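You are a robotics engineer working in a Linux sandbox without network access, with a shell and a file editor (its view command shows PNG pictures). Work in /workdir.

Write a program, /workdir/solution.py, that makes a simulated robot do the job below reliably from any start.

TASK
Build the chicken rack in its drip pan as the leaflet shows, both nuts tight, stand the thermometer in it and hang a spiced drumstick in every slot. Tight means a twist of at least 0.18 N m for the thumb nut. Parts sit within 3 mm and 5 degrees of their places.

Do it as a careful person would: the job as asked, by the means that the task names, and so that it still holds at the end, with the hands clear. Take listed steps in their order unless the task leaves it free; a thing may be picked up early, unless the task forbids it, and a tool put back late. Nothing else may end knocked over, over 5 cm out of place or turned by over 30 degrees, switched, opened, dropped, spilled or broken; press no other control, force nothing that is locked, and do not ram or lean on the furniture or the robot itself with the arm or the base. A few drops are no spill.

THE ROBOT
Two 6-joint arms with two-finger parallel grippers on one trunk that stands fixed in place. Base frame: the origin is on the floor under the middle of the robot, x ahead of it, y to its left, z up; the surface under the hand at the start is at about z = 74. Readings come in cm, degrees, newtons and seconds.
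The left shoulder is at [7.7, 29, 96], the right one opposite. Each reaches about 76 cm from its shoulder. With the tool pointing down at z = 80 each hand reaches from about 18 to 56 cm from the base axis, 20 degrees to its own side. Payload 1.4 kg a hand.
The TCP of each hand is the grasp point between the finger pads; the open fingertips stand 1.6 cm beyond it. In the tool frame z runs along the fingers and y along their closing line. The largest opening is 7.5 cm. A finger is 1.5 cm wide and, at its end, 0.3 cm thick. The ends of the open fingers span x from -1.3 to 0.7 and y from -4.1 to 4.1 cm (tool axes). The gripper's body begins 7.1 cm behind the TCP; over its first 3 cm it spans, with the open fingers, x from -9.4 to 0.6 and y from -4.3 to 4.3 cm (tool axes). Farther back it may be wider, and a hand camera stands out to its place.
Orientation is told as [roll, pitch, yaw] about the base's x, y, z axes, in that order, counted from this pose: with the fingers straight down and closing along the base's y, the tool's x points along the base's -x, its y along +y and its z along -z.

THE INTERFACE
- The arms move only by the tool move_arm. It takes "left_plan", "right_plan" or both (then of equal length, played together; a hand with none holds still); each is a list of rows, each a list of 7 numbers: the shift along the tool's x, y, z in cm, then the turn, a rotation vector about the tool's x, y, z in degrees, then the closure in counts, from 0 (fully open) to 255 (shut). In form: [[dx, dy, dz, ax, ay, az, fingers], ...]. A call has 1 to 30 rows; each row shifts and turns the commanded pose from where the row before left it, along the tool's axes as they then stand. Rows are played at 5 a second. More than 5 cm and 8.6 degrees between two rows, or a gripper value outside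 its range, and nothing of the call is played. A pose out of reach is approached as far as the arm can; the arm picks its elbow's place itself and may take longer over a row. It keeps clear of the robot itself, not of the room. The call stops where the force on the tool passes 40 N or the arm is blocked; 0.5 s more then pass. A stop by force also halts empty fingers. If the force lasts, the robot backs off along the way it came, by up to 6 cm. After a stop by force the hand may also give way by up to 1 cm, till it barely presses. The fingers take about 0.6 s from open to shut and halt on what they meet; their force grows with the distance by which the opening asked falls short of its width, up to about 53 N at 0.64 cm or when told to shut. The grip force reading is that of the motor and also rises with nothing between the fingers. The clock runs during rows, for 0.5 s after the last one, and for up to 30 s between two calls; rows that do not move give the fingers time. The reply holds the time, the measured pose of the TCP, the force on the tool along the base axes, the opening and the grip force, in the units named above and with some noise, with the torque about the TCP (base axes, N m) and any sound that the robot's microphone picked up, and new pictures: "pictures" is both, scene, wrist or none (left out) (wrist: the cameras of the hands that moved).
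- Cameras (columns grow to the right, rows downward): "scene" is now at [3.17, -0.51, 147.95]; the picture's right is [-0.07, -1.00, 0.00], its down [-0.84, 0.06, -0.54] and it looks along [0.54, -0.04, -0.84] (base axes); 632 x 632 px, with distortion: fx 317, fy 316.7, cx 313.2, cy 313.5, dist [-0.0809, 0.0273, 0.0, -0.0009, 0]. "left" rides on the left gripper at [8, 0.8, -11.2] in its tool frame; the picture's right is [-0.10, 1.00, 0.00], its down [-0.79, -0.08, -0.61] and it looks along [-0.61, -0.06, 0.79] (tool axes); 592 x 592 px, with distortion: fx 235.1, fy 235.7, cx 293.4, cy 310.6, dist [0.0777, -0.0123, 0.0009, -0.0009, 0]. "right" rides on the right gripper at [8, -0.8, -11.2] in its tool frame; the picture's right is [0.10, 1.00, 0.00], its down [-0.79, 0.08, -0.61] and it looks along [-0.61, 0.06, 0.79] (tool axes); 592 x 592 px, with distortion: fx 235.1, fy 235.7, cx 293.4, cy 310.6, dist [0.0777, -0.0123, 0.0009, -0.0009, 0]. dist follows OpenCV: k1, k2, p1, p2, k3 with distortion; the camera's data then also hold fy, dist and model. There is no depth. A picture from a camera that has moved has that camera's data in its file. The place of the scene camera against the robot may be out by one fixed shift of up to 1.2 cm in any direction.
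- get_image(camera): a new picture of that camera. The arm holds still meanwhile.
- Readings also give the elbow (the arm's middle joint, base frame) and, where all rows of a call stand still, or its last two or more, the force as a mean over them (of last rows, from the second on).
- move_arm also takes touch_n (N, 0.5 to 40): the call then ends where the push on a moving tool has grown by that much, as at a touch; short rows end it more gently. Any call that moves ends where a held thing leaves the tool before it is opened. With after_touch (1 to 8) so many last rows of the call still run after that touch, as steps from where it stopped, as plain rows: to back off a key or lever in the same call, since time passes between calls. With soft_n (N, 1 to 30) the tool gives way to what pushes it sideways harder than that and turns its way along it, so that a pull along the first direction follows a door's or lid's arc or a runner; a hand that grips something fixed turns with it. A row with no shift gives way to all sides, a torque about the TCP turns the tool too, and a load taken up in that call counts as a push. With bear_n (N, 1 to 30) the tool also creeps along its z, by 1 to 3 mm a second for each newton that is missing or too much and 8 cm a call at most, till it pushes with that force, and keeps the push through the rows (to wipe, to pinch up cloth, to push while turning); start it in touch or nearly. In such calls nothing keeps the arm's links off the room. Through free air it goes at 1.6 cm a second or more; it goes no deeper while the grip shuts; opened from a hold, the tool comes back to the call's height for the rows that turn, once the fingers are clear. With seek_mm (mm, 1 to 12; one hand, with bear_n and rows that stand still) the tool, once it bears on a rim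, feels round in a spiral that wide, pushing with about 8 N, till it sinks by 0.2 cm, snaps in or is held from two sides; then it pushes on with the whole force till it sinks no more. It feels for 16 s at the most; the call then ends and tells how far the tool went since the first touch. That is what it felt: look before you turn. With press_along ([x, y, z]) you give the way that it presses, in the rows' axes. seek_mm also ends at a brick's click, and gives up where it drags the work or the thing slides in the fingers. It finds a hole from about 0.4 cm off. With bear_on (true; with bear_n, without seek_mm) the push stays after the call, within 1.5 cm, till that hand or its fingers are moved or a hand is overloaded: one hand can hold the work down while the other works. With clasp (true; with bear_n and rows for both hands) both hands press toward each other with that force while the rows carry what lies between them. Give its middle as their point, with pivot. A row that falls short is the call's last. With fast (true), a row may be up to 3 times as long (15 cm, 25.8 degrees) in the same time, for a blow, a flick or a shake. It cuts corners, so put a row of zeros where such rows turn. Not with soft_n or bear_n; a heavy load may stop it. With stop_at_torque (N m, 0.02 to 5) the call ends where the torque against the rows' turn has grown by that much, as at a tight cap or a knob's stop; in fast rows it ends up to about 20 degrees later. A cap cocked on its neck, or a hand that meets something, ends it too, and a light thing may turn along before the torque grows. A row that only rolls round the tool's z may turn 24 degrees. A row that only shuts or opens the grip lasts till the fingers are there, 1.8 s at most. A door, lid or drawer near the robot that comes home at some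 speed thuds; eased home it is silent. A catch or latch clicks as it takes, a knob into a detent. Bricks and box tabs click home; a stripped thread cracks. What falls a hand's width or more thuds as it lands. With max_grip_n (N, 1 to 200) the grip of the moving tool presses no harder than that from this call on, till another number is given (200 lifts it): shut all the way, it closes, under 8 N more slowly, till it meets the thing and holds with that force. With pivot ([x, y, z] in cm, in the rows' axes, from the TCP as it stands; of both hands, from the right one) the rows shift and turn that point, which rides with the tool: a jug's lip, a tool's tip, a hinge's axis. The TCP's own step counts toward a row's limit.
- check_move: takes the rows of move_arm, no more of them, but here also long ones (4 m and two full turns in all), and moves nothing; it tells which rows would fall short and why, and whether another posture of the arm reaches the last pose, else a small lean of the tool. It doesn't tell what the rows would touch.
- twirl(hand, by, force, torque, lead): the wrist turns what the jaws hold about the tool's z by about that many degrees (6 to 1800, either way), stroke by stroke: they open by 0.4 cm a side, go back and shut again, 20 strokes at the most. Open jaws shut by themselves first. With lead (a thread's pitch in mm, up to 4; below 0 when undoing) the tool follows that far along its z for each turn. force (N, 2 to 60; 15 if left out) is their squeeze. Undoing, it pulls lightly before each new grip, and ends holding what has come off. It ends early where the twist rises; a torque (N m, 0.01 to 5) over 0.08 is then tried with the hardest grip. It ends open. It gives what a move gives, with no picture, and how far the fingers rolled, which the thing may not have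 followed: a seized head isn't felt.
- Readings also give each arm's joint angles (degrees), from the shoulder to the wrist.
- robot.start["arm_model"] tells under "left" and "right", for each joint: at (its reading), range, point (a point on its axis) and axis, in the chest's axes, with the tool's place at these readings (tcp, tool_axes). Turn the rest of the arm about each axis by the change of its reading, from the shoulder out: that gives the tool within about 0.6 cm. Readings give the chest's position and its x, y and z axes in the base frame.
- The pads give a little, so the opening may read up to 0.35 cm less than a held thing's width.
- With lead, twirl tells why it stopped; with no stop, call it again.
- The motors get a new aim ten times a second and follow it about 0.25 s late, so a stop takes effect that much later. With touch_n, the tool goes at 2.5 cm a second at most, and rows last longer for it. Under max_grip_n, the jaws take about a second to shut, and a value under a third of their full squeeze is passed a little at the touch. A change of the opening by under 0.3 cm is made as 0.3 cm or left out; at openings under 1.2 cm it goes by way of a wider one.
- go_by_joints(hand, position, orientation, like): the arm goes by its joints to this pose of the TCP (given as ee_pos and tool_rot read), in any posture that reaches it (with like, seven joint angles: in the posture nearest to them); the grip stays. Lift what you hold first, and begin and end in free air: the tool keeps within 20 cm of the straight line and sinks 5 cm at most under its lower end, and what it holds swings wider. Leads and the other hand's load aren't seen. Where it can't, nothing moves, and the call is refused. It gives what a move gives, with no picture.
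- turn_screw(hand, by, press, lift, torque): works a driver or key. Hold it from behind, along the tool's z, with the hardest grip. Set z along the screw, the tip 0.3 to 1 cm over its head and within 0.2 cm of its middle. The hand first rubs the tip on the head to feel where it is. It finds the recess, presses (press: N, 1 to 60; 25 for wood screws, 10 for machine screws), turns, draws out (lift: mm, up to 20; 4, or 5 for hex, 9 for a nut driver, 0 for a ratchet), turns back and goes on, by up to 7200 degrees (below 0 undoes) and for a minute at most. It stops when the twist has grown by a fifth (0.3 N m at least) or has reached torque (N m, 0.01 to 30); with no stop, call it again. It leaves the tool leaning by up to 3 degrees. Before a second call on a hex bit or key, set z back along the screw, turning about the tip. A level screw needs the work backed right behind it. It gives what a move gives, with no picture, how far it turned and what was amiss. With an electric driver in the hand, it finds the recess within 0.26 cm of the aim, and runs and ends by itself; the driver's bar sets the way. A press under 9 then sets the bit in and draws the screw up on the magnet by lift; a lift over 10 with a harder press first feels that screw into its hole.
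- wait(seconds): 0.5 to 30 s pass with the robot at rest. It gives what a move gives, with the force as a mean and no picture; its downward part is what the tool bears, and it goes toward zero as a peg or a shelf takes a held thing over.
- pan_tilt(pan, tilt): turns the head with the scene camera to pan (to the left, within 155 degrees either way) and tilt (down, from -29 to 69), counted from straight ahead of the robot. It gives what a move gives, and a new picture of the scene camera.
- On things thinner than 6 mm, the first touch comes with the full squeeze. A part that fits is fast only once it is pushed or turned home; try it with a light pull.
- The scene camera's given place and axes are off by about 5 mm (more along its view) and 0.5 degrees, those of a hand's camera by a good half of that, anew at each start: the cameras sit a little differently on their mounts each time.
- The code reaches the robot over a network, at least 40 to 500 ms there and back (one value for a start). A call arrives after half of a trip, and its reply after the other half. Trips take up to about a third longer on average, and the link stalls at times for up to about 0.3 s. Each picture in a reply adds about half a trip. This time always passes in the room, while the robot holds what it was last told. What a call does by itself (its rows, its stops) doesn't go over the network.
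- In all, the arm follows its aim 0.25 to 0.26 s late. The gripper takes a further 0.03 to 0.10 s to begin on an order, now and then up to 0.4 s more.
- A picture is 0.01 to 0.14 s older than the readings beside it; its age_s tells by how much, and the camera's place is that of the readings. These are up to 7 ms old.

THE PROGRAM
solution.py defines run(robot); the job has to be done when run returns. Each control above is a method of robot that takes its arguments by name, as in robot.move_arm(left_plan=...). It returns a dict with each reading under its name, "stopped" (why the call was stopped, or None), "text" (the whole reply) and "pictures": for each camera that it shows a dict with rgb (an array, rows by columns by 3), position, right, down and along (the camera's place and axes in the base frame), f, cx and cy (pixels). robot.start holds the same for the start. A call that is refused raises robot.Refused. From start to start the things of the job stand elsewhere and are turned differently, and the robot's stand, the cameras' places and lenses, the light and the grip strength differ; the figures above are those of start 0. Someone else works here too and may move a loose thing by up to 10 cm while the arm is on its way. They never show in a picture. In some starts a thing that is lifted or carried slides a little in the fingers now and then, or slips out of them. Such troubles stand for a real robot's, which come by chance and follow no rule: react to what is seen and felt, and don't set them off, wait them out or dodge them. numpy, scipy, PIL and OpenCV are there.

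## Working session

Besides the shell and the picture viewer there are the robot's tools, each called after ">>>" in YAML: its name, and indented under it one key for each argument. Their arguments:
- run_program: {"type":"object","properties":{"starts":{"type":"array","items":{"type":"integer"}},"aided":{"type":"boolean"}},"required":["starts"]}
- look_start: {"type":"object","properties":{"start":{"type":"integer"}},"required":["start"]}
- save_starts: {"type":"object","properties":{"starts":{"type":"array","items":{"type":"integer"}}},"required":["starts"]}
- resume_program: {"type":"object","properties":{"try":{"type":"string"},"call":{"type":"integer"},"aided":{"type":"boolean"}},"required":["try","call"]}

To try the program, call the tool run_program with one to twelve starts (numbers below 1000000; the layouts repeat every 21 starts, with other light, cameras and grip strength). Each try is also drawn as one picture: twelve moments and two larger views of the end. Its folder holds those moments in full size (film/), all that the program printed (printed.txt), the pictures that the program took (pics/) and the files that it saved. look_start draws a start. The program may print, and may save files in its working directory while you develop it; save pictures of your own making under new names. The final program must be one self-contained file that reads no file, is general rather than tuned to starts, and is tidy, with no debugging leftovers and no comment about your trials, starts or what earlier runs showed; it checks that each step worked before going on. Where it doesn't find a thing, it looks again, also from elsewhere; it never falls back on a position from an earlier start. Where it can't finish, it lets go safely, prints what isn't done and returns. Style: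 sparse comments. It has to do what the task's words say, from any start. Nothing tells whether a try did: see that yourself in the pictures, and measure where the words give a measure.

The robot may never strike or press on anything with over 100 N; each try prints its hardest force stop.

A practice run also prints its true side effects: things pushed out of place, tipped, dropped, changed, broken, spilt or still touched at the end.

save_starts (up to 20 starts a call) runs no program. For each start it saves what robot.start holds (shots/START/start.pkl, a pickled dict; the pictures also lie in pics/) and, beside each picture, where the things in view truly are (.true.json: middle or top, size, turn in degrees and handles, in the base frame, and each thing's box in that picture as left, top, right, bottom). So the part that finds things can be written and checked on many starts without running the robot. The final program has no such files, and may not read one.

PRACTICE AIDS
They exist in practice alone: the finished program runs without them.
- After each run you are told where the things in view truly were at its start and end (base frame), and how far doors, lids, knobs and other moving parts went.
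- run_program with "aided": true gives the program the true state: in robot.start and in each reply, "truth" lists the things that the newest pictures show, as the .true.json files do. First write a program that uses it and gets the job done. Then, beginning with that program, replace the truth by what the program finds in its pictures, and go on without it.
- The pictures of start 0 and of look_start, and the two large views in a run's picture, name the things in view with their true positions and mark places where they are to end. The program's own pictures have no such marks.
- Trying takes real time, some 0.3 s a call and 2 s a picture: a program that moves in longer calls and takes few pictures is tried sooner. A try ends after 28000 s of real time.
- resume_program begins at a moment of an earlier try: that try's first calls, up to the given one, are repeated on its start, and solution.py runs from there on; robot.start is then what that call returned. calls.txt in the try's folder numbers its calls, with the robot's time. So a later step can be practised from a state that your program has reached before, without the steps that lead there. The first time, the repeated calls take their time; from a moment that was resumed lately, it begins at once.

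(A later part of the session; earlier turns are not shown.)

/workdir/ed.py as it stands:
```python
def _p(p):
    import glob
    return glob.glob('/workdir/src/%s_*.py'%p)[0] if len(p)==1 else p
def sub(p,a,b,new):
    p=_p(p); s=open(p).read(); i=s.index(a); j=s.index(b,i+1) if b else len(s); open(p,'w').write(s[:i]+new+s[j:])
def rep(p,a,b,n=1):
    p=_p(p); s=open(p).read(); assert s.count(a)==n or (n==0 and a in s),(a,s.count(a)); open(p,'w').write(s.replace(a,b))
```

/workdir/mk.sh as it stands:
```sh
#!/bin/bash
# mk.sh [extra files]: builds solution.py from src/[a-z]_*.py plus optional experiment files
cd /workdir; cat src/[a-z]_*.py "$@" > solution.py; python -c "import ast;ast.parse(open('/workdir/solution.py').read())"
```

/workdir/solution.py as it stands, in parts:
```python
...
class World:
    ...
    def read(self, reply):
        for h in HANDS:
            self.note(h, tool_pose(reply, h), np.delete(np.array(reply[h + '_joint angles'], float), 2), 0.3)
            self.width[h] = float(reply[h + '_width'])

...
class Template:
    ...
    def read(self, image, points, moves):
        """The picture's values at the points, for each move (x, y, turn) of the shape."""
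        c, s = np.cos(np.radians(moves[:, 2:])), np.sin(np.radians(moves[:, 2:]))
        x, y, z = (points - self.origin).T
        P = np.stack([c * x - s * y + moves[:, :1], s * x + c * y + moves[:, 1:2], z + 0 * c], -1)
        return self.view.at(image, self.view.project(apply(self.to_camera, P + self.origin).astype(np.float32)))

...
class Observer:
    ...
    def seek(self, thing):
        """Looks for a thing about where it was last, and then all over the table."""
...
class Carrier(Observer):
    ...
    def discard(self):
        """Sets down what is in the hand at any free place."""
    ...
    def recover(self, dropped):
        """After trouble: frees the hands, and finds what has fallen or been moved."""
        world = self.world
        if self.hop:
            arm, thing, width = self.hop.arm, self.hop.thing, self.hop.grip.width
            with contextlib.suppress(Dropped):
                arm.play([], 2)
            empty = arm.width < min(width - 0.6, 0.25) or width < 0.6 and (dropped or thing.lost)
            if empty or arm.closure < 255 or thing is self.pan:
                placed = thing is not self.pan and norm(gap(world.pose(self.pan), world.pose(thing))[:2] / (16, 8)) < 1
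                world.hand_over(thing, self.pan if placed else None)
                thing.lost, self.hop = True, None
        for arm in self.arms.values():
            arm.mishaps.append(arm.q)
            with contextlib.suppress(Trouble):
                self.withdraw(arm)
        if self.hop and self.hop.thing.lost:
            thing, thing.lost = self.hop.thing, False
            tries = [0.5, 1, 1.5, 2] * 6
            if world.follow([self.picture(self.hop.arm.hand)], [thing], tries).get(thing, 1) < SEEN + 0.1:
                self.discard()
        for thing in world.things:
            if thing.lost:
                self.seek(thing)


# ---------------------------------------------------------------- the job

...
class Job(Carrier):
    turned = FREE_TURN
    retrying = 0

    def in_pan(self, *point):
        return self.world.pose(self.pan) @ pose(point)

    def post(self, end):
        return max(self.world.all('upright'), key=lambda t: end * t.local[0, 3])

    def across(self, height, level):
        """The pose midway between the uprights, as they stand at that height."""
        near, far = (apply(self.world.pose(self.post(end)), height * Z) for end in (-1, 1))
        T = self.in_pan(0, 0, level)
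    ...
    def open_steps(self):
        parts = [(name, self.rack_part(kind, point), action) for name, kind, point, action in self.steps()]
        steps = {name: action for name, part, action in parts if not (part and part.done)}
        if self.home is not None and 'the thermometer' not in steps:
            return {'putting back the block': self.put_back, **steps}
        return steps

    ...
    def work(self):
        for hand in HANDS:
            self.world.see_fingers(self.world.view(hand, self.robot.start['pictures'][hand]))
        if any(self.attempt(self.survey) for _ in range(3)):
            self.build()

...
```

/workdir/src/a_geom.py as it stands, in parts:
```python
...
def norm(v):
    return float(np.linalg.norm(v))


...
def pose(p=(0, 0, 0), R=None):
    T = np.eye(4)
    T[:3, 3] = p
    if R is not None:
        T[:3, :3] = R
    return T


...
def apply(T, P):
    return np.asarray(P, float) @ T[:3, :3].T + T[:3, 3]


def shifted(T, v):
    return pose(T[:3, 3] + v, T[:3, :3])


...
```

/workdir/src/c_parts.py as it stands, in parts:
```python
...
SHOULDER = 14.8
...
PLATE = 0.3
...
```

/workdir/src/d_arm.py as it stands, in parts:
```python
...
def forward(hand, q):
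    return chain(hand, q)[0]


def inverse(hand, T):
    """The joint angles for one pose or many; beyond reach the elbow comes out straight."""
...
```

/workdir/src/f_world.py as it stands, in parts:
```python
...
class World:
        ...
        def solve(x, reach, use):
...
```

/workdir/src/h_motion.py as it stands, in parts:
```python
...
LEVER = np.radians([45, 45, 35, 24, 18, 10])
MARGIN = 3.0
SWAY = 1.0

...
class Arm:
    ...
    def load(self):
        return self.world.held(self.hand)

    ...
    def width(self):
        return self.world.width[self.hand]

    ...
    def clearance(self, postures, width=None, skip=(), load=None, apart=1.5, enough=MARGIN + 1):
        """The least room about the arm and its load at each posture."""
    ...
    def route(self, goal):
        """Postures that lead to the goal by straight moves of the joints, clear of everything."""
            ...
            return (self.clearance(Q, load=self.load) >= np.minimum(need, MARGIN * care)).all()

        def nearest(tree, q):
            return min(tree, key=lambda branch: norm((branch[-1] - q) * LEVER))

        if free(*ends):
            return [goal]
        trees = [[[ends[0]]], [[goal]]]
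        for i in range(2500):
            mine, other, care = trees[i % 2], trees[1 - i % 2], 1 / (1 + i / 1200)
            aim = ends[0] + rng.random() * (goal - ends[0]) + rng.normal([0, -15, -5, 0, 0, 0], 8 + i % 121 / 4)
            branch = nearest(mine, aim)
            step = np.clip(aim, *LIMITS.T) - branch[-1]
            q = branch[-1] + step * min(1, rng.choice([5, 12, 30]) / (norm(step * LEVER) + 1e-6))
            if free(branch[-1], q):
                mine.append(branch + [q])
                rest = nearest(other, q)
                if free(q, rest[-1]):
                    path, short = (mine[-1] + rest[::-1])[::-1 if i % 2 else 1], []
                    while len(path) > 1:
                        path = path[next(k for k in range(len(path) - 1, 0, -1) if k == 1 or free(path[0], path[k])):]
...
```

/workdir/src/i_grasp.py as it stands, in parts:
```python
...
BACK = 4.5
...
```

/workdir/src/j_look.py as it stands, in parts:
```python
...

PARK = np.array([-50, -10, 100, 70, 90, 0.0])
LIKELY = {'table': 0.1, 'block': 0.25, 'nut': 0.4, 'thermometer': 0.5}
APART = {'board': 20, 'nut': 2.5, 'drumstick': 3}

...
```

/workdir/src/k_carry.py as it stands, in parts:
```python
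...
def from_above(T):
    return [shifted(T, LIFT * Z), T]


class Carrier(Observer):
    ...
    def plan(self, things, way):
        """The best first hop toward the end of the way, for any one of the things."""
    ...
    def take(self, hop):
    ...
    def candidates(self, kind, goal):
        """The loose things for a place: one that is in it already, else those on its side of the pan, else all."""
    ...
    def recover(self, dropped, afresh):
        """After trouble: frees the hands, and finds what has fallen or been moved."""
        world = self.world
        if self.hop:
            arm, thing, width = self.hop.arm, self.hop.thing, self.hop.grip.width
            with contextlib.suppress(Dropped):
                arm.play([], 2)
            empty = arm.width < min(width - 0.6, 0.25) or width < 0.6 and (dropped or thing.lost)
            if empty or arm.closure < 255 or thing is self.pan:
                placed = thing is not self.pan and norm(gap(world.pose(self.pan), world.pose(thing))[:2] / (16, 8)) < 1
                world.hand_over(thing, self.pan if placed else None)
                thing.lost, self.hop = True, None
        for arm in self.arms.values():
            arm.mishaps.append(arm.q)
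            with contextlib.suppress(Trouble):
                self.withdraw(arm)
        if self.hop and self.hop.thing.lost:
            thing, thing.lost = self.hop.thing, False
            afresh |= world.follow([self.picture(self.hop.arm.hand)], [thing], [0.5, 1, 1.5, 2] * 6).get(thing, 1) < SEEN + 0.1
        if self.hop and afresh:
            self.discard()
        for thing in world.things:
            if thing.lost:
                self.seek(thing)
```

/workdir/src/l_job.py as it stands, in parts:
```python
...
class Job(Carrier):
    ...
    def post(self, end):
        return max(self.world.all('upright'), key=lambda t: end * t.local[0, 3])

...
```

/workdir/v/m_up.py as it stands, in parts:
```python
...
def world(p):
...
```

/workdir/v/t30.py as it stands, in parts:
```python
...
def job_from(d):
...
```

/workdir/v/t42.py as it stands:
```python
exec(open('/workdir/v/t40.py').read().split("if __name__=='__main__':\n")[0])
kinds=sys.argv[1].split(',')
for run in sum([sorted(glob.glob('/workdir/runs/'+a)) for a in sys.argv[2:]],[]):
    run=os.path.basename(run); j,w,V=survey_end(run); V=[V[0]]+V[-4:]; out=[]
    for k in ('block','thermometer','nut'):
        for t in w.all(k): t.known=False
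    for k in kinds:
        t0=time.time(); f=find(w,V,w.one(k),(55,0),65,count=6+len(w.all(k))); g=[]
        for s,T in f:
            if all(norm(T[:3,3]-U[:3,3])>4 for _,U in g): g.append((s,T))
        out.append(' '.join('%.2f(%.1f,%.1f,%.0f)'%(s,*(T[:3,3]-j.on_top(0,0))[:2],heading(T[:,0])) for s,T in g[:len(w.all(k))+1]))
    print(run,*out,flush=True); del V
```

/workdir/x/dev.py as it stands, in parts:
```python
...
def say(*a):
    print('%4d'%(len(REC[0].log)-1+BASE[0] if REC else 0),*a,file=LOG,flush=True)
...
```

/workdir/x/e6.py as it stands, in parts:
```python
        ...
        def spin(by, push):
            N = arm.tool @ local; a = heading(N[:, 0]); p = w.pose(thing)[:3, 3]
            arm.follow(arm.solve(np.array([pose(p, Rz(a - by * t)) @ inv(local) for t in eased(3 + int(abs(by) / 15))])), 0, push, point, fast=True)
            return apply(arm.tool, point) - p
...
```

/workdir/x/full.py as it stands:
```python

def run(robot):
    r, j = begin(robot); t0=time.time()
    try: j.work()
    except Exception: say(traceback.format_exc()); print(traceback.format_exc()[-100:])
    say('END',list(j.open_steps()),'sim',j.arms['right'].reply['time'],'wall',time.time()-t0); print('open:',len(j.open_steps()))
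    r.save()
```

```bash
cd /workdir && python - <<'EOF'
exec(open('ed.py').read())
rep('k',"""        if self.hop and afresh:
            self.discard()
        for thing in world.things:
            if thing.lost:
                self.seek(thing)
""","""        for thing in world.things:
            if thing.lost:
                self.seek(thing)
        if self.hop and afresh:
            self.discard()
""")
open('x/final.py','w').write('''

def run(robot):
    job = Job(robot)
    job.work()
    left = job.open_steps()
    print('Not done: %s (%s).' % (', '.join(left), job.trouble) if left else 'The rack is built and loaded.')
''')
rep('l',"""    retrying = 0

""","""    retrying = 0
    trouble = None

""")
open('fin.sh','w').write('''#!/bin/bash
# builds the tidy solution.py
cd /workdir; cat src/[a-z]_*.py x/final.py | grep -v '# DEV$' > solution.py; python -c "import ast;ast.parse(open('/workdir/solution.py').read())"; grep -n 'say(' solution.py; wc -l solution.py
''')
EOF
chmod +x fin.sh; ./fin.sh
./mk.sh x/dev.py x/full.py; timeout 500 python v/fake.py 2 0.02; grep -E "TROUBLE|END|Error|File" /tmp/fake/dbg.txt | cut -c1-175 | tail -30; v/py v/t42.py block,thermometer,nut 030_start31 030_start3
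```

```text
2558 solution.py
open: 12
520 3973 83.08790230751038
 215 TROUBLE random stop ['fit_rail2319', 'bring2083', 'travel1516', 'follow1507', 'play1465', 'call1440']
 288 TROUBLE random stop ['fit_nut2365', 'tighten2447', 'take_hold2406', 'swing2392', 'follow1507', 'play1465', 'call1440']
 325 TROUBLE random stop ['fit_nut2365', 'tighten2447', 'take_hold2406', 'swing2392', 'follow1507', 'play1465', 'call1440']
 339 TROUBLE random stop ['fit_nut2365', 'tighten2449', 'screw2427', 'swing2392', 'follow1507', 'play1465', 'call1440']
 366 TROUBLE random stop ['fit_nut2365', 'tighten2449', 'screw2427', 'swing2392', 'follow1507', 'play1465', 'call1440']
 371 TROUBLE random stop ['fit_nut2365', 'tighten2442', 'travel1516', 'follow1507', 'play1465', 'call1440']
 413 TROUBLE no free way for the right arm ['fit_nut2353', 'bring2072', 'take2002', 'travel1512', 'route1426']
 414 TROUBLE no free way for the right arm ['fit_nut2353', 'bring2072', 'take2002', 'travel1512', 'route1426']
 415 TROUBLE no free way for the right arm ['fit_nut2353', 'bring2072', 'take2002', 'travel1512', 'route1426']
 506 TROUBLE random stop ['fit_nut2365', 'tighten2451', 'follow1507', 'play1465', 'call1440']
 620 TROUBLE random stop ['fit_nut2365', 'tighten2451', 'follow1507', 'play1465', 'call1440']
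 672 TROUBLE random stop ['fit_nut2365', 'tighten2451', 'follow1507', 'play1465', 'call1440']
 680 END ['the far nut', 'the thermometer', 'drumstick 1', 'drumstick 2', 'drumstick 3', 'drumstick 4', 'drumstick 5', 'drumstick 6', 'drumstick 7', 'drumstick 8', 'drumstick 
030_start31 0.39(31.7,-38.5,0) 0.10(6.8,-51.2,-14) 0.63(42.2,-33.2,27) 0.28(67.5,-22.2,178) 0.76(16.4,-41.6,0) 0.59(6.3,-34.3,0) 0.32(22.9,16.1,0)
030_start3 0.49(31.4,-38.5,-0) 0.08(29.1,-42.4,-2) 0.64(3.6,-40.5,7) 0.27(67.4,-48.5,25) 0.80(27.1,-44.7,0) 0.75(18.5,-48.8,0) 0.26(15.6,16.8,0)
```

```bash
cd /workdir; awk '$1>=412 && $1<=418' /tmp/fake/dbg.txt | grep -E "PLAN|DETOUR" | cut -c1-170; cat > v/t47.py <<'EOF'
exec(open('/workdir/v/t30.py').read().split("if __name__")[0])
sys.modules['s']=sys.modules['__main__']
j,w=job_from(pickle.load(open(sys.argv[1],'rb')))
goal=pose(apply(w.pose(j.post(1)),(SHOULDER+PLATE)*Z)); way=from_above(goal); hop=j.plan(j.candidates('nut',goal),way); a=hop.arm; w.width[a.hand]=hop.take.opening
T=shifted(w.pose(hop.thing)@hop.take.spin@hop.grip.pose,BACK*hop.take.away); q=a.solve(T); print(T[:3,3],q,a.q)
Q=np.linspace(q,a.q,30); print(a.clearance(Q)); print(a.clearance(Q,skip=w.things)); print(norm((Q[1]-Q[0])*LEVER))
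EOF
v/py v/t47.py /tmp/fake/ck413.pkl
```

```text
 412 DETOUR nut 3s right w 2.85 4.5 at [ 62. -32.  76.] q [-15.  77.  42.  55.  58. 101.] to [ 56. -48.  76.] q [-34.  76.  45.  60.  58.  89.] cost 2.3 2.0 10.2
 413 DETOUR nut 3s right w 2.85 4.5 at [ 62. -32.  76.] q [-15.  77.  42.  55.  58. 101.] to [ 58. -50.  76.] q [-35.  76.  45.  55.  58.  99.] cost 2.5 2.0 8.4
 414 DETOUR nut 3s right w 2.85 4.5 at [ 62. -32.  76.] q [-15.  77.  42.  55.  58. 101.] to [ 56. -49.  76.] q [-34.  77.  42.  61.  58.  90.] cost 2.3 2.1 10.1
 415 DETOUR nut 2s right w 2.85 4.5 at [ 62. -32.  76.] q [-15.  77.  42.  55.  58. 101.] to [ 54. -50.  76.] q [-37.  76.  45.  62.  58.  85.] cost 2.5 2.2 9.3
[ 62.11 -32.12  80.37] [-14.99  72.7   40.87  60.83  58.41 100.54] [ 60.84   7.11 101.57  71.3   90.03 -98.86]
[ 1.16  0.52 -0.47 -1.44 -2.4  -3.34 -4.03 -3.42 -4.28 -5.15 -4.96 -5.11 -5.91 -5.47 -5.77 -6.39 -6.36 -7.04 -5.74 -3.98 -3.82 -1.89 -2.32 -0.26  1.81  2.09  2.46  2.73  3.13  3.44]
[4. 4. 4. 4. 4. 4. 4. 4. 4. 4. 4. 4. 4. 4. 4. 4. 4. 4. 4. 4. 4. 4. 4. 4. 4. 4. 4. 4. 4. 4.]
3.253886588241378
```

```bash
cd /workdir && cat >> v/t47.py <<'EOF'
def test():
    out=[]
    for k in range(6):
        t0=time.time()
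        try: n=len(a.route(q))
        except Trouble: n=0
        out.append('%d/%.1fs'%(n,time.time()-t0))
    print(out)
test()
for d in (-5,-10,-20,-30,-40): print(d,a.clearance([q+[0,d,0,0,0,0],q+[0,d,-d,0,0,0],q+[0,d,-2*d,0,0,0]]))
EOF
python - <<'EOF'
exec(open('ed.py').read())
rep('h',"""            branch = nearest(mine, aim)
""","""            if i % 10 < 2:
                aim = mine[rng.integers(len(mine))][-1].copy()
                aim[1:3] = rng.normal(PARK[1:3], 20)
            branch = nearest(mine, aim)
""")
rep('j',"PARK = np.array([-50, -10, 100, 70, 90, 0.0])\n","")
rep('h',"MARGIN = 3.0\n","PARK = np.array([-50, -10, 100, 70, 90, 0.0])\nMARGIN = 3.0\n")
EOF
v/py v/t47.py /tmp/fake/ck413.pkl | tail -6
```

```text
['0/9.9s', '0/9.7s', '0/9.4s', '0/9.6s', '0/9.4s', '0/9.3s']
-5 [-1.08 -0.64 -0.21]
-10 [-3.61 -2.73 -1.88]
-20 [-8.16 -4.76 -1.47]
-30 [-6.07 -6.11 -0.17]
-40 [-4.63 -6.4   2.4 ]
```

```bash
cd /workdir && python - <<'EOF'
exec(open('ed.py').read())
rep('h',"""            if i % 10 < 2:
                aim = mine[rng.integers(len(mine))][-1].copy()
                aim[1:3] = rng.normal(PARK[1:3], 20)
""","""            if i % 6 < 2:
                aim = inverse(self.hand, shifted(forward(self.hand, mine[rng.integers(len(mine))][-1]), rng.normal([-6, 0, 3], 4)))
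""")
rep('h',"PARK = np.array([-50, -10, 100, 70, 90, 0.0])\nMARGIN = 3.0\n","MARGIN = 3.0\n")
rep('j',"LIKELY = {","PARK = np.array([-50, -10, 100, 70, 90, 0.0])\nLIKELY = {")
EOF
v/py v/t47.py /tmp/fake/ck413.pkl | tail -6 | head -1
```

```text
['0/10.2s', '5/7.7s', '6/7.3s', '6/9.4s', '5/5.3s', '6/7.1s']
```

```bash
cd /workdir && python - <<'EOF'
exec(open('ed.py').read())
rep('h',"1 / (1 + i / 1200)","max(0.25, 1 - i / 1500)")
rep('h',"range(2500)","range(3000)")
EOF
v/py v/t47.py /tmp/fake/ck413.pkl | tail -6 | head -1; ./mk.sh x/dev.py x/full.py; timeout 500 python v/fake.py 5; grep -E "TROUBLE|END|Error|File" /tmp/fake/dbg.txt | cut -c1-175 | tail
```

```text
['5/27.5s', '6/12.7s', '6/12.5s', '6/5.2s', '7/15.1s', '5/11.5s']
open: 0
596 5086 61.780741453170776
 814 END [] sim 1271 wall 61.72415089607239
```

>>> run_program:
  starts: [9,18,20,31,3,6,25,26,23,40,14,33]
  aided: true

```text
start 9: the program ran to its end; ended at 3184 s after 1416 calls; force stops 0; side effects: cr block was pushed out of place; picture: runs/033_start9/film.png
truly, at the start (base frame, cm): drip pan middle [54.0, -5.2, 75.0], turned -91.0 degrees; rack upright middle [43.6, -42.5, 82.2], turned -102.0 degrees; rack upright middle [51.6, -43.8, 82.2], turned -66.0 degrees; cross brace middle [55.3, 40.6, 74.6], turned 83.0 degrees; slotted rail middle [56.1, 29.7, 75.0], turned -85.0 degrees; oven thermometer middle [76.5, -47.3, 75.8], turned 105.0 degrees; spiced drumstick middle [41.5, 14.6, 76.5], turned 180.0 degrees; spiced drumstick middle [48.5, 14.6, 76.5], turned 180.0 degrees; spiced drumstick middle [55.5, 14.6, 76.5], turned 180.0 degrees; spiced drumstick middle [62.5, 14.5, 76.5], turned 180.0 degrees; spiced drumstick middle [69.5, 14.5, 76.5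], turned 180.0 degrees; spiced drumstick middle [40.3, -25.1, 76.5], turned -1.0 degrees; spiced drumstick middle [47.3, -25.3, 76.5], turned -1.0 degrees; spiced drumstick middle [54.3, -25.4, 76.5], turned -1.0 degrees; spiced drumstick middle [61.3, -25.6, 76.5], turned -1.0 degrees; spiced drumstick middle [68.3, -25.7, 76.5], turned -1.0 degrees
truly, at the end (base frame, cm): drip pan middle [46.2, -5.1, 75.0], turned -90.0 degrees; rack upright middle [59.6, -5.2, 82.6], turned -91.0 degrees; rack upright middle [32.9, -5.1, 82.6], turned -90.0 degrees; cross brace middle [46.2, -5.1, 76.2], turned 90.0 degrees; slotted rail middle [46.2, -5.1, 90.2], turned -90.0 degrees; oven thermometer middle [46.2, -5.1, 88.3], turned -153.0 degrees; spiced drumstick middle [50.6, -1.8, 85.0], turned 24.0 degrees; spiced drumstick middle [55.3, -1.7, 85.0], turned 24.0 degrees; spiced drumstick middle [37.0, -8.5, 85.0], turned 84.0 degrees; spiced drumstick middle [46.1, -1.9, 85.0], turned -12.0 degrees; spiced drumstick middle [41.4, -1.8, 85.0], turned 12.0 degrees; spiced drumstick middle [50.8, -8.4, 85.0], turned 144.0 degrees; spiced drumstick middle [55.5, -8.5, 85.0], turned 120.0 degrees; spiced drumstick middle [46.3, -8.3, 85.0], turned 156.0 degrees; spiced drumstick middle [41.5, -8.3, 85.0], turned 167.0 degrees; spiced drumstick middle [74.3, -32.1, 75.8], turned 139.0 degrees
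                             ~~~~~^^^^
IndexError: index -1 is out of bounds for axis 0 with size 0

open: 1

start 18: the program ran to its end; ended at 1736 s after 966 calls; force stops 1, the hardest at 40 N; side effects: cr rail is still touched; picture: runs/033_start18/film.png
truly, at the start (base frame, cm): drip pan middle [37.3, -1.6, 75.0], turned -89.0 degrees; rack upright middle [25.3, -45.1, 82.2], turned -70.0 degrees; rack upright middle [43.4, -42.5, 82.2], turned -77.0 degrees; cross brace middle [44.3, 45.6, 74.6], turned -91.0 degrees; slotted rail middle [46.4, 34.6, 75.0], turned -93.0 degrees; oven thermometer middle [63.8, -45.3, 75.8], turned 141.0 degrees; spiced drumstick middle [24.4, 19.3, 76.5], turned 177.0 degrees; spiced drumstick middle [31.4, 19.0, 76.5], turned 177.0 degrees; spiced drumstick middle [38.4, 18.6, 76.5], turned 177.0 degrees; spiced drumstick middle [45.4, 18.3, 76.5], turned 177.0 degrees; spiced drumstick middle [52.4, 18.0, 76.5], turned 177.0 degrees; spiced drumstick middle [26.5, -26.1, 76.5], turned 1.0 degrees; spiced drumstick middle [33.5, -26.0, 76.5], turned 1.0 degrees; spiced drumstick middle [40.5, -25.9, 76.5], turned 1.0 degrees; spiced drumstick middle [47.5, -25.7, 76.5], turned 1.0 degrees; spiced drumstick middle [54.5, -25.6, 76.5], turned 1.0 degrees
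truly, at the end (base frame, cm): drip pan middle [37.6, -6.7, 75.0], turned -73.0 degrees; rack upright middle [24.8, -10.7, 82.6], turned -73.0 degrees; rack upright middle [50.4, -2.7, 82.6], turned -73.0 degrees; cross brace middle [37.5, -6.7, 76.2], turned 107.0 degrees; slotted rail middle [23.5, 51.4, 100.0], turned -40.0 degrees; oven thermometer middle [63.8, -45.3, 75.8], turned 141.0 degrees; spiced drumstick middle [24.4, 19.3, 76.5], turned 177.0 degrees; spiced drumstick middle [31.4, 19.0, 76.5], turned 177.0 degrees; spiced drumstick middle [38.4, 18.6, 76.5], turned 177.0 degrees; spiced drumstick middle [45.4, 18.3, 76.5], turned 177.0 degrees; spiced drumstick middle [52.4, 18.0, 76.5], turned 177.0 degrees; spiced drumstick middle [26.6, -26.2, 76.5], turned 1.0 degrees; spiced drumstick middle [33.6, -26.1, 76.5], turned 1.0 degrees; spiced drumstick middle [40.6, -26.0, 76.5], turned 1.0 degrees; spiced drumstick middle [47.6, -25.8, 76.6], turned 1.0 degrees; spiced drumstick middle [54.6, -25.7, 76.6], turned 1.0 degrees
open: 14

start 20: the program ran to its end; ended at 1777 s after 909 calls; force stops 0; side effects: none; picture: runs/033_start20/film.png
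truly, at the start (base frame, cm): drip pan middle [52.6, -5.0, 75.0], turned -90.0 degrees; rack upright middle [38.6, -38.5, 82.2], turned -90.0 degrees; rack upright middle [47.4, -43.7, 82.2], turned -78.0 degrees; cross brace middle [50.2, 42.5, 74.6], turned 88.0 degrees; slotted rail middle [52.0, 30.6, 75.0], turned 92.0 degrees; oven thermometer middle [53.5, -37.3, 75.8], turned -5.0 degrees; spiced drumstick middle [37.4, 16.4, 76.5], turned 176.0 degrees; spiced drumstick middle [44.4, 16.0, 76.5], turned 176.0 degrees; spiced drumstick middle [51.4, 15.6, 76.5], turned 176.0 degrees; spiced drumstick middle [58.4, 15.1, 76.5], turned 176.0 degrees; spiced drumstick middle [65.4, 14.7, 76.5], turned 176.0 degrees; spiced drumstick middle [35.8, -23.1, 76.5], turned 2.0 degrees; spiced drumstick middle [42.8, -22.9, 76.5], turned 2.0 degrees; spiced drumstick middle [49.8, -22.6, 76.5], turned 2.0 degrees; spiced drumstick middle [56.8, -22.4, 76.5], turned 2.0 degrees; spiced drumstick middle [63.8, -22.1, 76.5], turned 2.0 degrees
truly, at the end (base frame, cm): drip pan middle [44.9, -3.7, 75.0], turned -90.0 degrees; rack upright middle [31.5, -3.8, 82.6], turned 90.0 degrees; rack upright middle [58.2, -3.7, 82.6], turned -90.0 degrees; slotted rail middle [44.8, -3.7, 90.2], turned 90.0 degrees; oven thermometer middle [44.9, -3.7, 88.3], turned -27.0 degrees; spiced drumstick middle [49.4, -0.4, 85.0], turned 24.0 degrees; spiced drumstick middle [54.0, -0.4, 85.0], turned 24.0 degrees; spiced drumstick middle [44.8, -0.5, 85.0], turned 12.0 degrees; spiced drumstick middle [40.1, -0.5, 85.0], turned 12.0 degrees; spiced drumstick middle [35.5, -0.6, 85.0], turned 12.0 degrees; spiced drumstick middle [49.6, -7.1, 85.0], turned 156.0 degrees; spiced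 drumstick middle [54.2, -6.9, 85.0], turned 144.0 degrees; spiced drumstick middle [44.8, -6.9, 85.0], turned 180.0 degrees; spiced drumstick middle [40.1, -6.9, 85.0], turned 168.0 degrees; spiced drumstick middle [35.5, -7.0, 85.0], turned -180.0 degrees; thumb nut middle [58.2, -3.7, 90.4], turned -67.0 degrees
open: 0

start 31: the program ran to its end; ended at 2441 s after 1044 calls; force stops 0; side effects: none; picture: runs/033_start31/film.png
truly, at the start (base frame, cm): drip pan middle [56.2, -2.6, 75.0], turned -86.0 degrees; rack upright middle [43.1, -46.0, 82.2], turned -79.0 degrees; rack upright middle [57.2, -46.1, 82.2], turned -81.0 degrees; cross brace middle [51.0, 46.0, 74.6], turned -98.0 degrees; slotted rail middle [54.0, 35.0, 75.0], turned -94.0 degrees; oven thermometer middle [75.2, -35.5, 75.8], turned 24.0 degrees; spiced drumstick middle [42.1, 18.8, 76.5], turned 178.0 degrees; spiced drumstick middle [49.1, 18.6, 76.5], turned 178.0 degrees; spiced drumstick middle [56.1, 18.4, 76.5], turned 178.0 degrees; spiced drumstick middle [63.1, 18.2, 76.5], turned 178.0 degrees; spiced drumstick middle [70.1, 18.1, 76.5], turned 178.0 degrees; spiced drumstick middle [40.9, -22.0, 76.5], turned 0.0 degrees; spiced drumstick middle [47.9, -22.0, 76.5], turned 0.0 degrees; spiced drumstick middle [54.9, -22.0, 76.5], turned 0.0 degrees; spiced drumstick middle [61.9, -22.0, 76.5], turned 0.0 degrees; spiced drumstick middle [68.9, -22.0, 76.5], turned 0.0 degrees
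truly, at the end (base frame, cm): drip pan middle [46.4, -1.6, 75.0], turned -87.0 degrees; rack upright middle [59.7, -0.8, 82.6], turned -87.0 degrees; rack upright middle [33.0, -2.4, 82.6], turned -87.0 degrees; slotted rail middle [46.3, -1.5, 90.2], turned -86.0 degrees; oven thermometer middle [46.4, -1.4, 88.3], turned 92.0 degrees; spiced drumstick middle [55.5, 2.2, 85.0], turned 27.0 degrees; spiced drumstick middle [50.8, 2.0, 85.0], turned 28.0 degrees; spiced drumstick middle [46.2, 1.7, 85.0], turned 16.0 degrees; spiced drumstick middle [41.4, 1.5, 85.0], turned 51.0 degrees; spiced drumstick middle [36.9, 1.1, 85.0], turned 16.0 degrees; spiced drumstick middle [55.8, -4.3, 85.0], turned 124.0 degrees; spiced drumstick middle [51.2, -4.3, 85.0], turned 147.0 degrees; spiced drumstick middle [46.7, -4.7, 85.0], turned 160.0 degrees; spiced drumstick middle [42.1, -4.9, 85.0], turned 159.0 degrees; spiced drumstick middle [37.2, -5.2, 85.0], turned 88.0 degrees; thumb nut middle [59.7, -0.8, 90.4], turned 116.0 degrees
open: 0

start 3: the program ran to its end; ended at 1953 s after 895 calls; force stops 0; side effects: none; picture: runs/033_start3/film.png
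truly, at the start (base frame, cm): drip pan middle [44.9, -10.4, 75.0], turned 87.0 degrees; rack upright middle [33.7, -47.5, 82.2], turned -79.0 degrees; rack upright middle [40.3, -46.7, 82.2], turned -92.0 degrees; cross brace middle [49.4, 39.4, 74.6], turned -87.0 degrees; slotted rail middle [43.9, 29.3, 75.0], turned -93.0 degrees; oven thermometer middle [27.2, -47.7, 75.8], turned 6.0 degrees; spiced drumstick middle [32.9, 14.6, 76.5], turned 176.0 degrees; spiced drumstick middle [39.9, 14.1, 76.5], turned 176.0 degrees; spiced drumstick middle [46.9, 13.7, 76.5], turned 176.0 degrees; spiced drumstick middle [53.9, 13.2, 76.5], turned 176.0 degrees; spiced drumstick middle [60.9, 12.8, 76.5], turned 176.0 degrees; spiced drumstick middle [31.8, -28.9, 76.5], turned -5.0 degrees; spiced drumstick middle [38.7, -29.5, 76.5], turned -5.0 degrees; spiced drumstick middle [45.7, -30.2, 76.5], turned -5.0 degrees; spiced drumstick middle [52.7, -30.8, 76.5], turned -5.0 degrees; spiced drumstick middle [59.6, -31.4, 76.5], turned -5.0 degrees
truly, at the end (base frame, cm): drip pan middle [44.8, -10.4, 75.0], turned 87.0 degrees; rack upright middle [58.1, -11.2, 82.6], turned -93.0 degrees; rack upright middle [31.5, -9.7, 82.6], turned 87.0 degrees; slotted rail middle [44.8, -10.4, 90.2], turned -93.0 degrees; oven thermometer middle [44.9, -10.5, 88.3], turned -81.0 degrees; spiced drumstick middle [40.3, -6.8, 85.0], turned -27.0 degrees; spiced drumstick middle [44.9, -7.1, 85.0], turned 9.0 degrees; spiced drumstick middle [49.6, -7.5, 85.0], turned 21.0 degrees; spiced drumstick middle [54.1, -7.6, 85.0], turned 21.0 degrees; spiced drumstick middle [35.8, -6.8, 85.0], turned -27.0 degrees; spiced drumstick middle [49.4, -14.1, 85.0], turned 141.0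 degrees; spiced drumstick middle [53.9, -14.2, 85.0], turned 141.0 degrees; spiced drumstick middle [44.5, -13.7, 85.0], turned 177.0 degrees; spiced drumstick middle [40.1, -13.6, 85.0], turned 177.0 degrees; spiced drumstick middle [35.3, -13.1, 85.0], turned -171.0 degrees; thumb nut middle [31.5, -9.7, 90.4], turned -171.0 degrees
open: 0

start 6: the program ran to its end; ended at 1722 s after 781 calls; force stops 0; side effects: none; picture: runs/033_start6/film.png
truly, at the start (base frame, cm): drip pan middle [43.4, -1.7, 75.0], turned -82.0 degrees; rack upright middle [33.7, -42.7, 82.2], turned -86.0 degrees; rack upright middle [41.5, -38.2, 82.2], turned -68.0 degrees; cross brace middle [50.2, 43.3, 74.6], turned 97.0 degrees; slotted rail middle [44.9, 33.7, 75.0], turned -86.0 degrees; oven thermometer middle [57.1, -52.3, 75.8], turned -41.0 degrees; spiced drumstick middle [31.2, 17.5, 76.5], turned -179.0 degrees; spiced drumstick middle [38.2, 17.6, 76.5], turned -179.0 degrees; spiced drumstick middle [45.2, 17.7, 76.5], turned -179.0 degrees; spiced drumstick middle [52.2, 17.8, 76.5], turned -179.0 degrees; spiced drumstick middle [59.2, 17.9, 76.5], turned -179.0 degrees; spiced drumstick middle [31.8, -22.0, 76.5], turned 1.0 degrees; spiced drumstick middle [38.8, -21.9, 76.5], turned 1.0 degrees; spiced drumstick middle [45.8, -21.7, 76.5], turned 1.0 degrees; spiced drumstick middle [52.8, -21.6, 76.5], turned 1.0 degrees; spiced drumstick middle [59.8, -21.4, 76.5], turned 1.0 degrees
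truly, at the end (base frame, cm): drip pan middle [43.5, -1.7, 75.0], turned -82.0 degrees; rack upright middle [30.2, -3.5, 82.6], turned -83.0 degrees; rack upright middle [56.7, 0.2, 82.6], turned -82.0 degrees; cross brace middle [43.4, -1.6, 76.8], turned 97.0 degrees; slotted rail middle [43.4, -1.6, 90.2], turned -82.0 degrees; oven thermometer middle [43.5, -1.6, 88.3], turned 124.0 degrees; spiced drumstick middle [31.2, 17.6, 76.5], turned -179.0 degrees; spiced drumstick middle [38.2, 17.6, 76.5], turned -179.0 degrees; spiced drumstick middle [51.8, 3.5, 85.0], turned 35.0 degrees; spiced drumstick middle [52.2, 17.8, 76.5], turned -179.0 degrees; spiced drumstick middle [59.2, 17.9, 76.5], turned -179.0 degrees; spiced drumstick middle [43.8, -4.9, 85.0], turned -172.0 degrees; spiced drumstick middle [52.9, -3.7, 85.0], turned 128.0 degrees; spiced drumstick middle [48.4, -4.3, 85.0], turned 152.0 degrees; spiced drumstick middle [39.4, -5.6, 85.0], turned 164.0 degrees; spiced drumstick middle [34.6, -6.1, 85.0], turned -172.0 degrees
open: 5

start 25: the program ran to its end; ended at 2050 s after 970 calls; force stops 0; side effects: cr leg00 is still touched; picture: runs/033_start25/film.png
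truly, at the start (base frame, cm): drip pan middle [36.1, -5.2, 75.0], turned -80.0 degrees; rack upright middle [22.7, -44.5, 82.2], turned -84.0 degrees; rack upright middle [30.7, -46.0, 82.2], turned -102.0 degrees; cross brace middle [34.9, 41.1, 74.6], turned -91.0 degrees; slotted rail middle [37.6, 29.2, 75.0], turned -87.0 degrees; oven thermometer middle [55.2, -49.7, 75.8], turned -49.0 degrees; spiced drumstick middle [20.0, 14.9, 76.5], turned 179.0 degrees; spiced drumstick middle [27.0, 14.8, 76.5], turned 179.0 degrees; spiced drumstick middle [34.0, 14.6, 76.5], turned 179.0 degrees; spiced drumstick middle [41.0, 14.5, 76.5], turned 179.0 degrees; spiced drumstick middle [48.0, 14.4, 76.5], turned 179.0 degrees; spiced drumstick middle [22.4, -25.7, 76.5], turned -2.0 degrees; spiced drumstick middle [29.4, -25.9, 76.5], turned -2.0 degrees; spiced drumstick middle [36.4, -26.2, 76.5], turned -2.0 degrees; spiced drumstick middle [43.4, -26.5, 76.5], turned -2.0 degrees; spiced drumstick middle [50.4, -26.7, 76.5], turned -2.0 degrees
truly, at the end (base frame, cm): drip pan middle [36.1, -5.2, 75.0], turned -80.0 degrees; rack upright middle [23.0, -7.5, 82.6], turned -80.0 degrees; cross brace middle [36.1, -5.2, 76.2], turned -80.0 degrees; slotted rail middle [36.1, -5.1, 90.2], turned -80.0 degrees; oven thermometer middle [36.0, -5.2, 88.3], turned 66.0 degrees; spiced drumstick middle [25.5, 52.3, 104.3], turned -28.0 degrees; spiced drumstick middle [35.4, -1.9, 85.0], turned -1.0 degrees; spiced drumstick middle [40.0, -1.0, 85.0], turned -13.0 degrees; spiced drumstick middle [27.5, -10.0, 85.0], turned 10.0 degrees; spiced drumstick middle [44.5, -0.4, 85.0], turned 10.0 degrees; spiced drumstick middle [22.4, -25.7, 76.5], turned -2.0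 degrees; spiced drumstick middle [41.1, -7.7, 85.0], turned -171.0 degrees; spiced drumstick middle [45.7, -6.8, 85.0], turned 154.0 degrees; spiced drumstick middle [36.5, -8.5, 85.0], turned 178.0 degrees; spiced drumstick middle [32.0, -9.0, 85.0], turned -170.0 degrees; thumb nut middle [23.0, -7.5, 90.4], turned -126.0 degrees
open: 2

start 26: the program ran to its end; ended at 1997 s after 914 calls; force stops 0; side effects: none; picture: runs/033_start26/film.png
truly, at the start (base frame, cm): drip pan middle [52.7, -2.4, 75.0], turned -90.0 degrees; rack upright middle [36.1, -40.2, 82.2], turned -79.0 degrees; rack upright middle [51.5, -38.9, 82.2], turned -113.0 degrees; cross brace middle [52.6, 44.3, 74.6], turned -104.0 degrees; slotted rail middle [49.0, 32.7, 75.0], turned -89.0 degrees; oven thermometer middle [69.1, -44.7, 75.8], turned 134.0 degrees; spiced drumstick middle [36.9, 16.6, 76.5], turned -177.0 degrees; spiced drumstick middle [43.8, 16.9, 76.5], turned -177.0 degrees; spiced drumstick middle [50.8, 17.2, 76.5], turned -177.0 degrees; spiced drumstick middle [57.8, 17.5, 76.5], turned -177.0 degrees; spiced drumstick middle [64.8, 17.8, 76.5], turned -177.0 degrees; spiced drumstick middle [35.5, -24.9, 76.5], turned 3.0 degrees; spiced drumstick middle [42.4, -24.6, 76.5], turned 3.0 degrees; spiced drumstick middle [49.4, -24.2, 76.5], turned 3.0 degrees; spiced drumstick middle [56.4, -23.9, 76.5], turned 3.0 degrees; spiced drumstick middle [63.4, -23.5, 76.5], turned 3.0 degrees
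truly, at the end (base frame, cm): drip pan middle [45.2, -3.4, 75.0], turned -90.0 degrees; rack upright middle [31.9, -3.6, 82.6], turned -90.0 degrees; rack upright middle [58.5, -3.3, 82.6], turned -90.0 degrees; cross brace middle [45.2, -3.5, 76.2], turned -89.0 degrees; slotted rail middle [45.2, -3.4, 90.2], turned -89.0 degrees; oven thermometer middle [45.2, -3.4, 88.3], turned 172.0 degrees; spiced drumstick middle [40.6, -0.3, 85.0], turned 12.0 degrees; spiced drumstick middle [54.4, -0.1, 85.0], turned 25.0 degrees; spiced drumstick middle [49.8, -0.2, 85.0], turned 25.0 degrees; spiced drumstick middle [45.2, -0.3, 85.0], turned 13.0 degrees; spiced drumstick middle [35.9, -0.2, 85.0], turned 34.0 degrees; spiced drumstick middle [54.4, -6.5, 85.0], turned 133.0 degrees; spiced drumstick middle [49.9, -6.6, 85.0], turned 157.0 degrees; spiced drumstick middle [45.1, -6.8, 85.0], turned -180.0 degrees; spiced drumstick middle [40.6, -6.6, 85.0], turned 169.0 degrees; spiced drumstick middle [35.9, -6.7, 85.0], turned -167.0 degrees
open: 0

start 23: the program ran to its end; ended at 1684 s after 853 calls; force stops 0; side effects: none; picture: runs/033_start23/film.png
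truly, at the start (base frame, cm): drip pan middle [38.6, -5.4, 75.0], turned -92.0 degrees; rack upright middle [27.5, -38.2, 82.2], turned -77.0 degrees; rack upright middle [36.4, -46.1, 82.2], turned -78.0 degrees; cross brace middle [34.5, 45.5, 74.6], turned 106.0 degrees; slotted rail middle [39.2, 32.8, 75.0], turned -89.0 degrees; oven thermometer middle [44.4, -35.5, 75.8], turned 157.0 degrees; spiced drumstick middle [24.1, 17.1, 76.5], turned 178.0 degrees; spiced drumstick middle [31.1, 16.9, 76.5], turned 178.0 degrees; spiced drumstick middle [38.1, 16.7, 76.5], turned 178.0 degrees; spiced drumstick middle [45.1, 16.5, 76.5], turned 178.0 degrees; spiced drumstick middle [52.1, 16.2, 76.5], turned 178.0 degrees; spiced drumstick middle [26.5, -22.7, 76.5], turned 0.0 degrees; spiced drumstick middle [33.5, -22.7, 76.5], turned 0.0 degrees; spiced drumstick middle [40.5, -22.7, 76.5], turned 0.0 degrees; spiced drumstick middle [47.5, -22.7, 76.5], turned 0.0 degrees; spiced drumstick middle [54.5, -22.7, 76.5], turned 0.0 degrees
truly, at the end (base frame, cm): drip pan middle [38.6, -5.5, 75.0], turned -92.0 degrees; rack upright middle [25.2, -5.1, 82.6], turned -92.0 degrees; cross brace middle [38.6, -5.5, 76.2], turned 88.0 degrees; slotted rail middle [38.5, -5.4, 90.2], turned -91.0 degrees; oven thermometer middle [38.5, -5.5, 88.3], turned 173.0 degrees; spiced drumstick middle [29.4, -2.1, 85.0], turned -14.0 degrees; spiced drumstick middle [33.9, -2.2, 85.0], turned -26.0 degrees; spiced drumstick middle [47.8, -2.5, 85.0], turned 22.0 degrees; spiced drumstick middle [43.2, -2.3, 85.0], turned 11.0 degrees; spiced drumstick middle [38.4, -2.2, 85.0], turned -1.0 degrees; spiced drumstick middle [38.3, -8.7, 85.0], turned 178.0 degrees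; spiced drumstick middle [43.0, -9.0, 85.0], turned 178.0 degrees; spiced drumstick middle [47.6, -8.9, 85.0], turned 154.0 degrees; spiced drumstick middle [29.1, -8.5, 85.0], turned -170.0 degrees; spiced drumstick middle [33.7, -8.5, 85.0], turned -169.0 degrees; thumb nut middle [51.9, -5.9, 90.4], turned 109.0 degrees
open: 0

start 40: the program ran to its end; ended at 1780 s after 826 calls; force stops 0; side effects: none; picture: runs/033_start40/film.png
truly, at the start (base frame, cm): drip pan middle [38.5, -2.6, 75.0], turned -83.0 degrees; rack upright middle [25.2, -41.5, 82.2], turned -89.0 degrees; rack upright middle [33.6, -45.6, 82.2], turned -88.0 degrees; cross brace middle [41.8, 44.8, 74.6], turned 69.0 degrees; slotted rail middle [41.0, 31.9, 75.0], turned -86.0 degrees; oven thermometer middle [34.6, -35.4, 75.8], turned 77.0 degrees; spiced drumstick middle [24.8, 16.7, 76.5], turned 180.0 degrees; spiced drumstick middle [31.8, 16.6, 76.5], turned 180.0 degrees; spiced drumstick middle [38.8, 16.6, 76.5], turned 180.0 degrees; spiced drumstick middle [45.8, 16.5, 76.5], turned 180.0 degrees; spiced drumstick middle [52.8, 16.5, 76.5], turned 180.0 degrees; spiced drumstick middle [27.0, -22.4, 76.5], turned 1.0 degrees; spiced drumstick middle [34.0, -22.3, 76.5], turned 1.0 degrees; spiced drumstick middle [41.0, -22.2, 76.5], turned 1.0 degrees; spiced drumstick middle [48.0, -22.2, 76.5], turned 1.0 degrees; spiced drumstick middle [55.0, -22.1, 76.5], turned 1.0 degrees
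truly, at the end (base frame, cm): drip pan middle [38.6, -2.6, 75.0], turned -83.0 degrees; rack upright middle [25.3, -4.3, 82.6], turned -83.0 degrees; rack upright middle [51.8, -0.9, 82.6], turned -83.0 degrees; cross brace middle [38.6, -2.6, 76.2], turned 97.0 degrees; slotted rail middle [38.5, -2.6, 90.2], turned -83.0 degrees; oven thermometer middle [38.5, -2.6, 88.3], turned 173.0 degrees; spiced drumstick middle [28.9, -0.3, 85.0], turned -172.0 degrees; spiced drumstick middle [33.6, 0.0, 85.0], turned -29.0 degrees; spiced drumstick middle [47.3, 1.8, 85.0], turned 19.0 degrees; spiced drumstick middle [42.7, 1.1, 85.0], turned 7.0 degrees; spiced drumstick middle [38.1, 0.6, 85.0], turned 7.0 degrees; spiced drumstick middle [38.9, -5.9, 85.0], turned -176.0 degrees; spiced drumstick middle [43.6, -5.2, 85.0], turned 163.0 degrees; spiced drumstick middle [48.1, -4.8, 85.0], turned 151.0 degrees; spiced drumstick middle [34.4, -6.3, 85.0], turned 175.0 degrees; spiced drumstick middle [29.7, -6.9, 85.0], turned -173.0 degrees
open: 0

start 14: the program ran to its end; ended at 1727 s after 879 calls; force stops 0; side effects: none; picture: runs/033_start14/film.png
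truly, at the start (base frame, cm): drip pan middle [42.6, -1.2, 75.0], turned -90.0 degrees; rack upright middle [26.2, -37.5, 82.2], turned -87.0 degrees; rack upright middle [33.8, -37.6, 82.2], turned -103.0 degrees; cross brace middle [37.4, 45.6, 74.6], turned 87.0 degrees; slotted rail middle [38.1, 34.2, 75.0], turned -103.0 degrees; oven thermometer middle [56.3, -34.0, 75.8], turned 77.0 degrees; spiced drumstick middle [26.6, 17.3, 76.5], turned 180.0 degrees; spiced drumstick middle [33.6, 17.3, 76.5], turned 180.0 degrees; spiced drumstick middle [40.6, 17.2, 76.5], turned 180.0 degrees; spiced drumstick middle [47.6, 17.2, 76.5], turned 180.0 degrees; spiced drumstick middle [54.6, 17.2, 76.5], turned 180.0 degrees; spiced drumstick middle [27.8, -23.4, 76.5], turned 5.0 degrees; spiced drumstick middle [34.7, -22.7, 76.5], turned 5.0 degrees; spiced drumstick middle [41.7, -22.1, 76.5], turned 5.0 degrees; spiced drumstick middle [48.7, -21.4, 76.5], turned 5.0 degrees; spiced drumstick middle [55.7, -20.8, 76.5], turned 5.0 degrees
truly, at the end (base frame, cm): drip pan middle [42.6, -1.2, 75.0], turned -90.0 degrees; rack upright middle [29.3, -1.2, 82.6], turned 90.0 degrees; cross brace middle [42.6, -1.2, 76.2], turned 90.0 degrees; slotted rail middle [42.6, -1.2, 90.2], turned -90.0 degrees; oven thermometer middle [42.7, -1.1, 88.3], turned 134.0 degrees; spiced drumstick middle [33.5, 2.2, 85.0], turned -24.0 degrees; spiced drumstick middle [42.6, 2.1, 85.0], turned 12.0 degrees; spiced drumstick middle [47.2, 2.0, 85.0], turned 27.0 degrees; spiced drumstick middle [51.9, 2.1, 85.0], turned 24.0 degrees; spiced drumstick middle [38.0, 2.1, 85.0], turned -24.0 degrees; spiced drumstick middle [47.4, -4.5, 85.0], turned 180.0 degrees; spiced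 drumstick middle [51.7, -4.3, 85.0], turned 144.0 degrees; spiced drumstick middle [42.7, -4.3, 85.0], turned 168.0 degrees; spiced drumstick middle [37.9, -4.5, 85.0], turned 180.0 degrees; spiced drumstick middle [33.5, -4.3, 85.0], turned 180.0 degrees; thumb nut middle [56.0, -1.2, 90.4], turned 142.0 degrees
open: 0

start 33: the program ran to its end; ended at 1585 s after 824 calls; force stops 0; side effects: none; picture: runs/033_start33/film.png
truly, at the start (base frame, cm): drip pan middle [38.7, -1.9, 75.0], turned 88.0 degrees; rack upright middle [25.0, -39.5, 82.2], turned -75.0 degrees; rack upright middle [33.5, -40.3, 82.2], turned -87.0 degrees; cross brace middle [43.5, 43.1, 74.6], turned -87.0 degrees; slotted rail middle [41.7, 33.4, 75.0], turned -97.0 degrees; oven thermometer middle [41.4, -47.4, 75.8], turned -134.0 degrees; spiced drumstick middle [28.1, 16.3, 76.5], turned -180.0 degrees; spiced drumstick middle [35.1, 16.3, 76.5], turned -180.0 degrees; spiced drumstick middle [42.1, 16.3, 76.5], turned -180.0 degrees; spiced drumstick middle [49.1, 16.3, 76.5], turned -180.0 degrees; spiced drumstick middle [56.1, 16.3, 76.5], turned -180.0 degrees; spiced drumstick middle [28.1, -22.8, 76.5], turned 3.0 degrees; spiced drumstick middle [35.1, -22.5, 76.5], turned 3.0 degrees; spiced drumstick middle [42.1, -22.2, 76.5], turned 3.0 degrees; spiced drumstick middle [49.1, -21.8, 76.5], turned 3.0 degrees; spiced drumstick middle [56.1, -21.5, 76.5], turned 3.0 degrees
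truly, at the end (base frame, cm): drip pan middle [38.7, -1.8, 75.0], turned 88.0 degrees; rack upright middle [25.3, -1.5, 82.6], turned -92.0 degrees; cross brace middle [38.7, -1.9, 76.2], turned -92.0 degrees; slotted rail middle [38.6, -1.8, 90.2], turned -91.0 degrees; oven thermometer middle [38.7, -1.8, 88.3], turned 105.0 degrees; spiced drumstick middle [29.5, 1.7, 85.0], turned -25.0 degrees; spiced drumstick middle [43.1, 1.5, 85.0], turned 10.0 degrees; spiced drumstick middle [38.7, 1.5, 85.0], turned 11.0 degrees; spiced drumstick middle [47.9, 1.4, 85.0], turned 23.0 degrees; spiced drumstick middle [34.1, 1.6, 85.0], turned 4.0 degrees; spiced drumstick middle [43.0, -5.2, 85.0], turned 177.0 degrees; spiced drumstick middle [47.8, -5.2, 85.0], turned 154.0 degrees; spiced drumstick middle [38.5, -5.1, 85.0], turned -169.0 degrees; spiced drumstick middle [29.3, -4.9, 85.0], turned -170.0 degrees; spiced drumstick middle [33.8, -4.9, 85.0], turned -169.0 degrees; thumb nut middle [52.0, -2.2, 90.4], turned -149.0 degrees
open: 0
```

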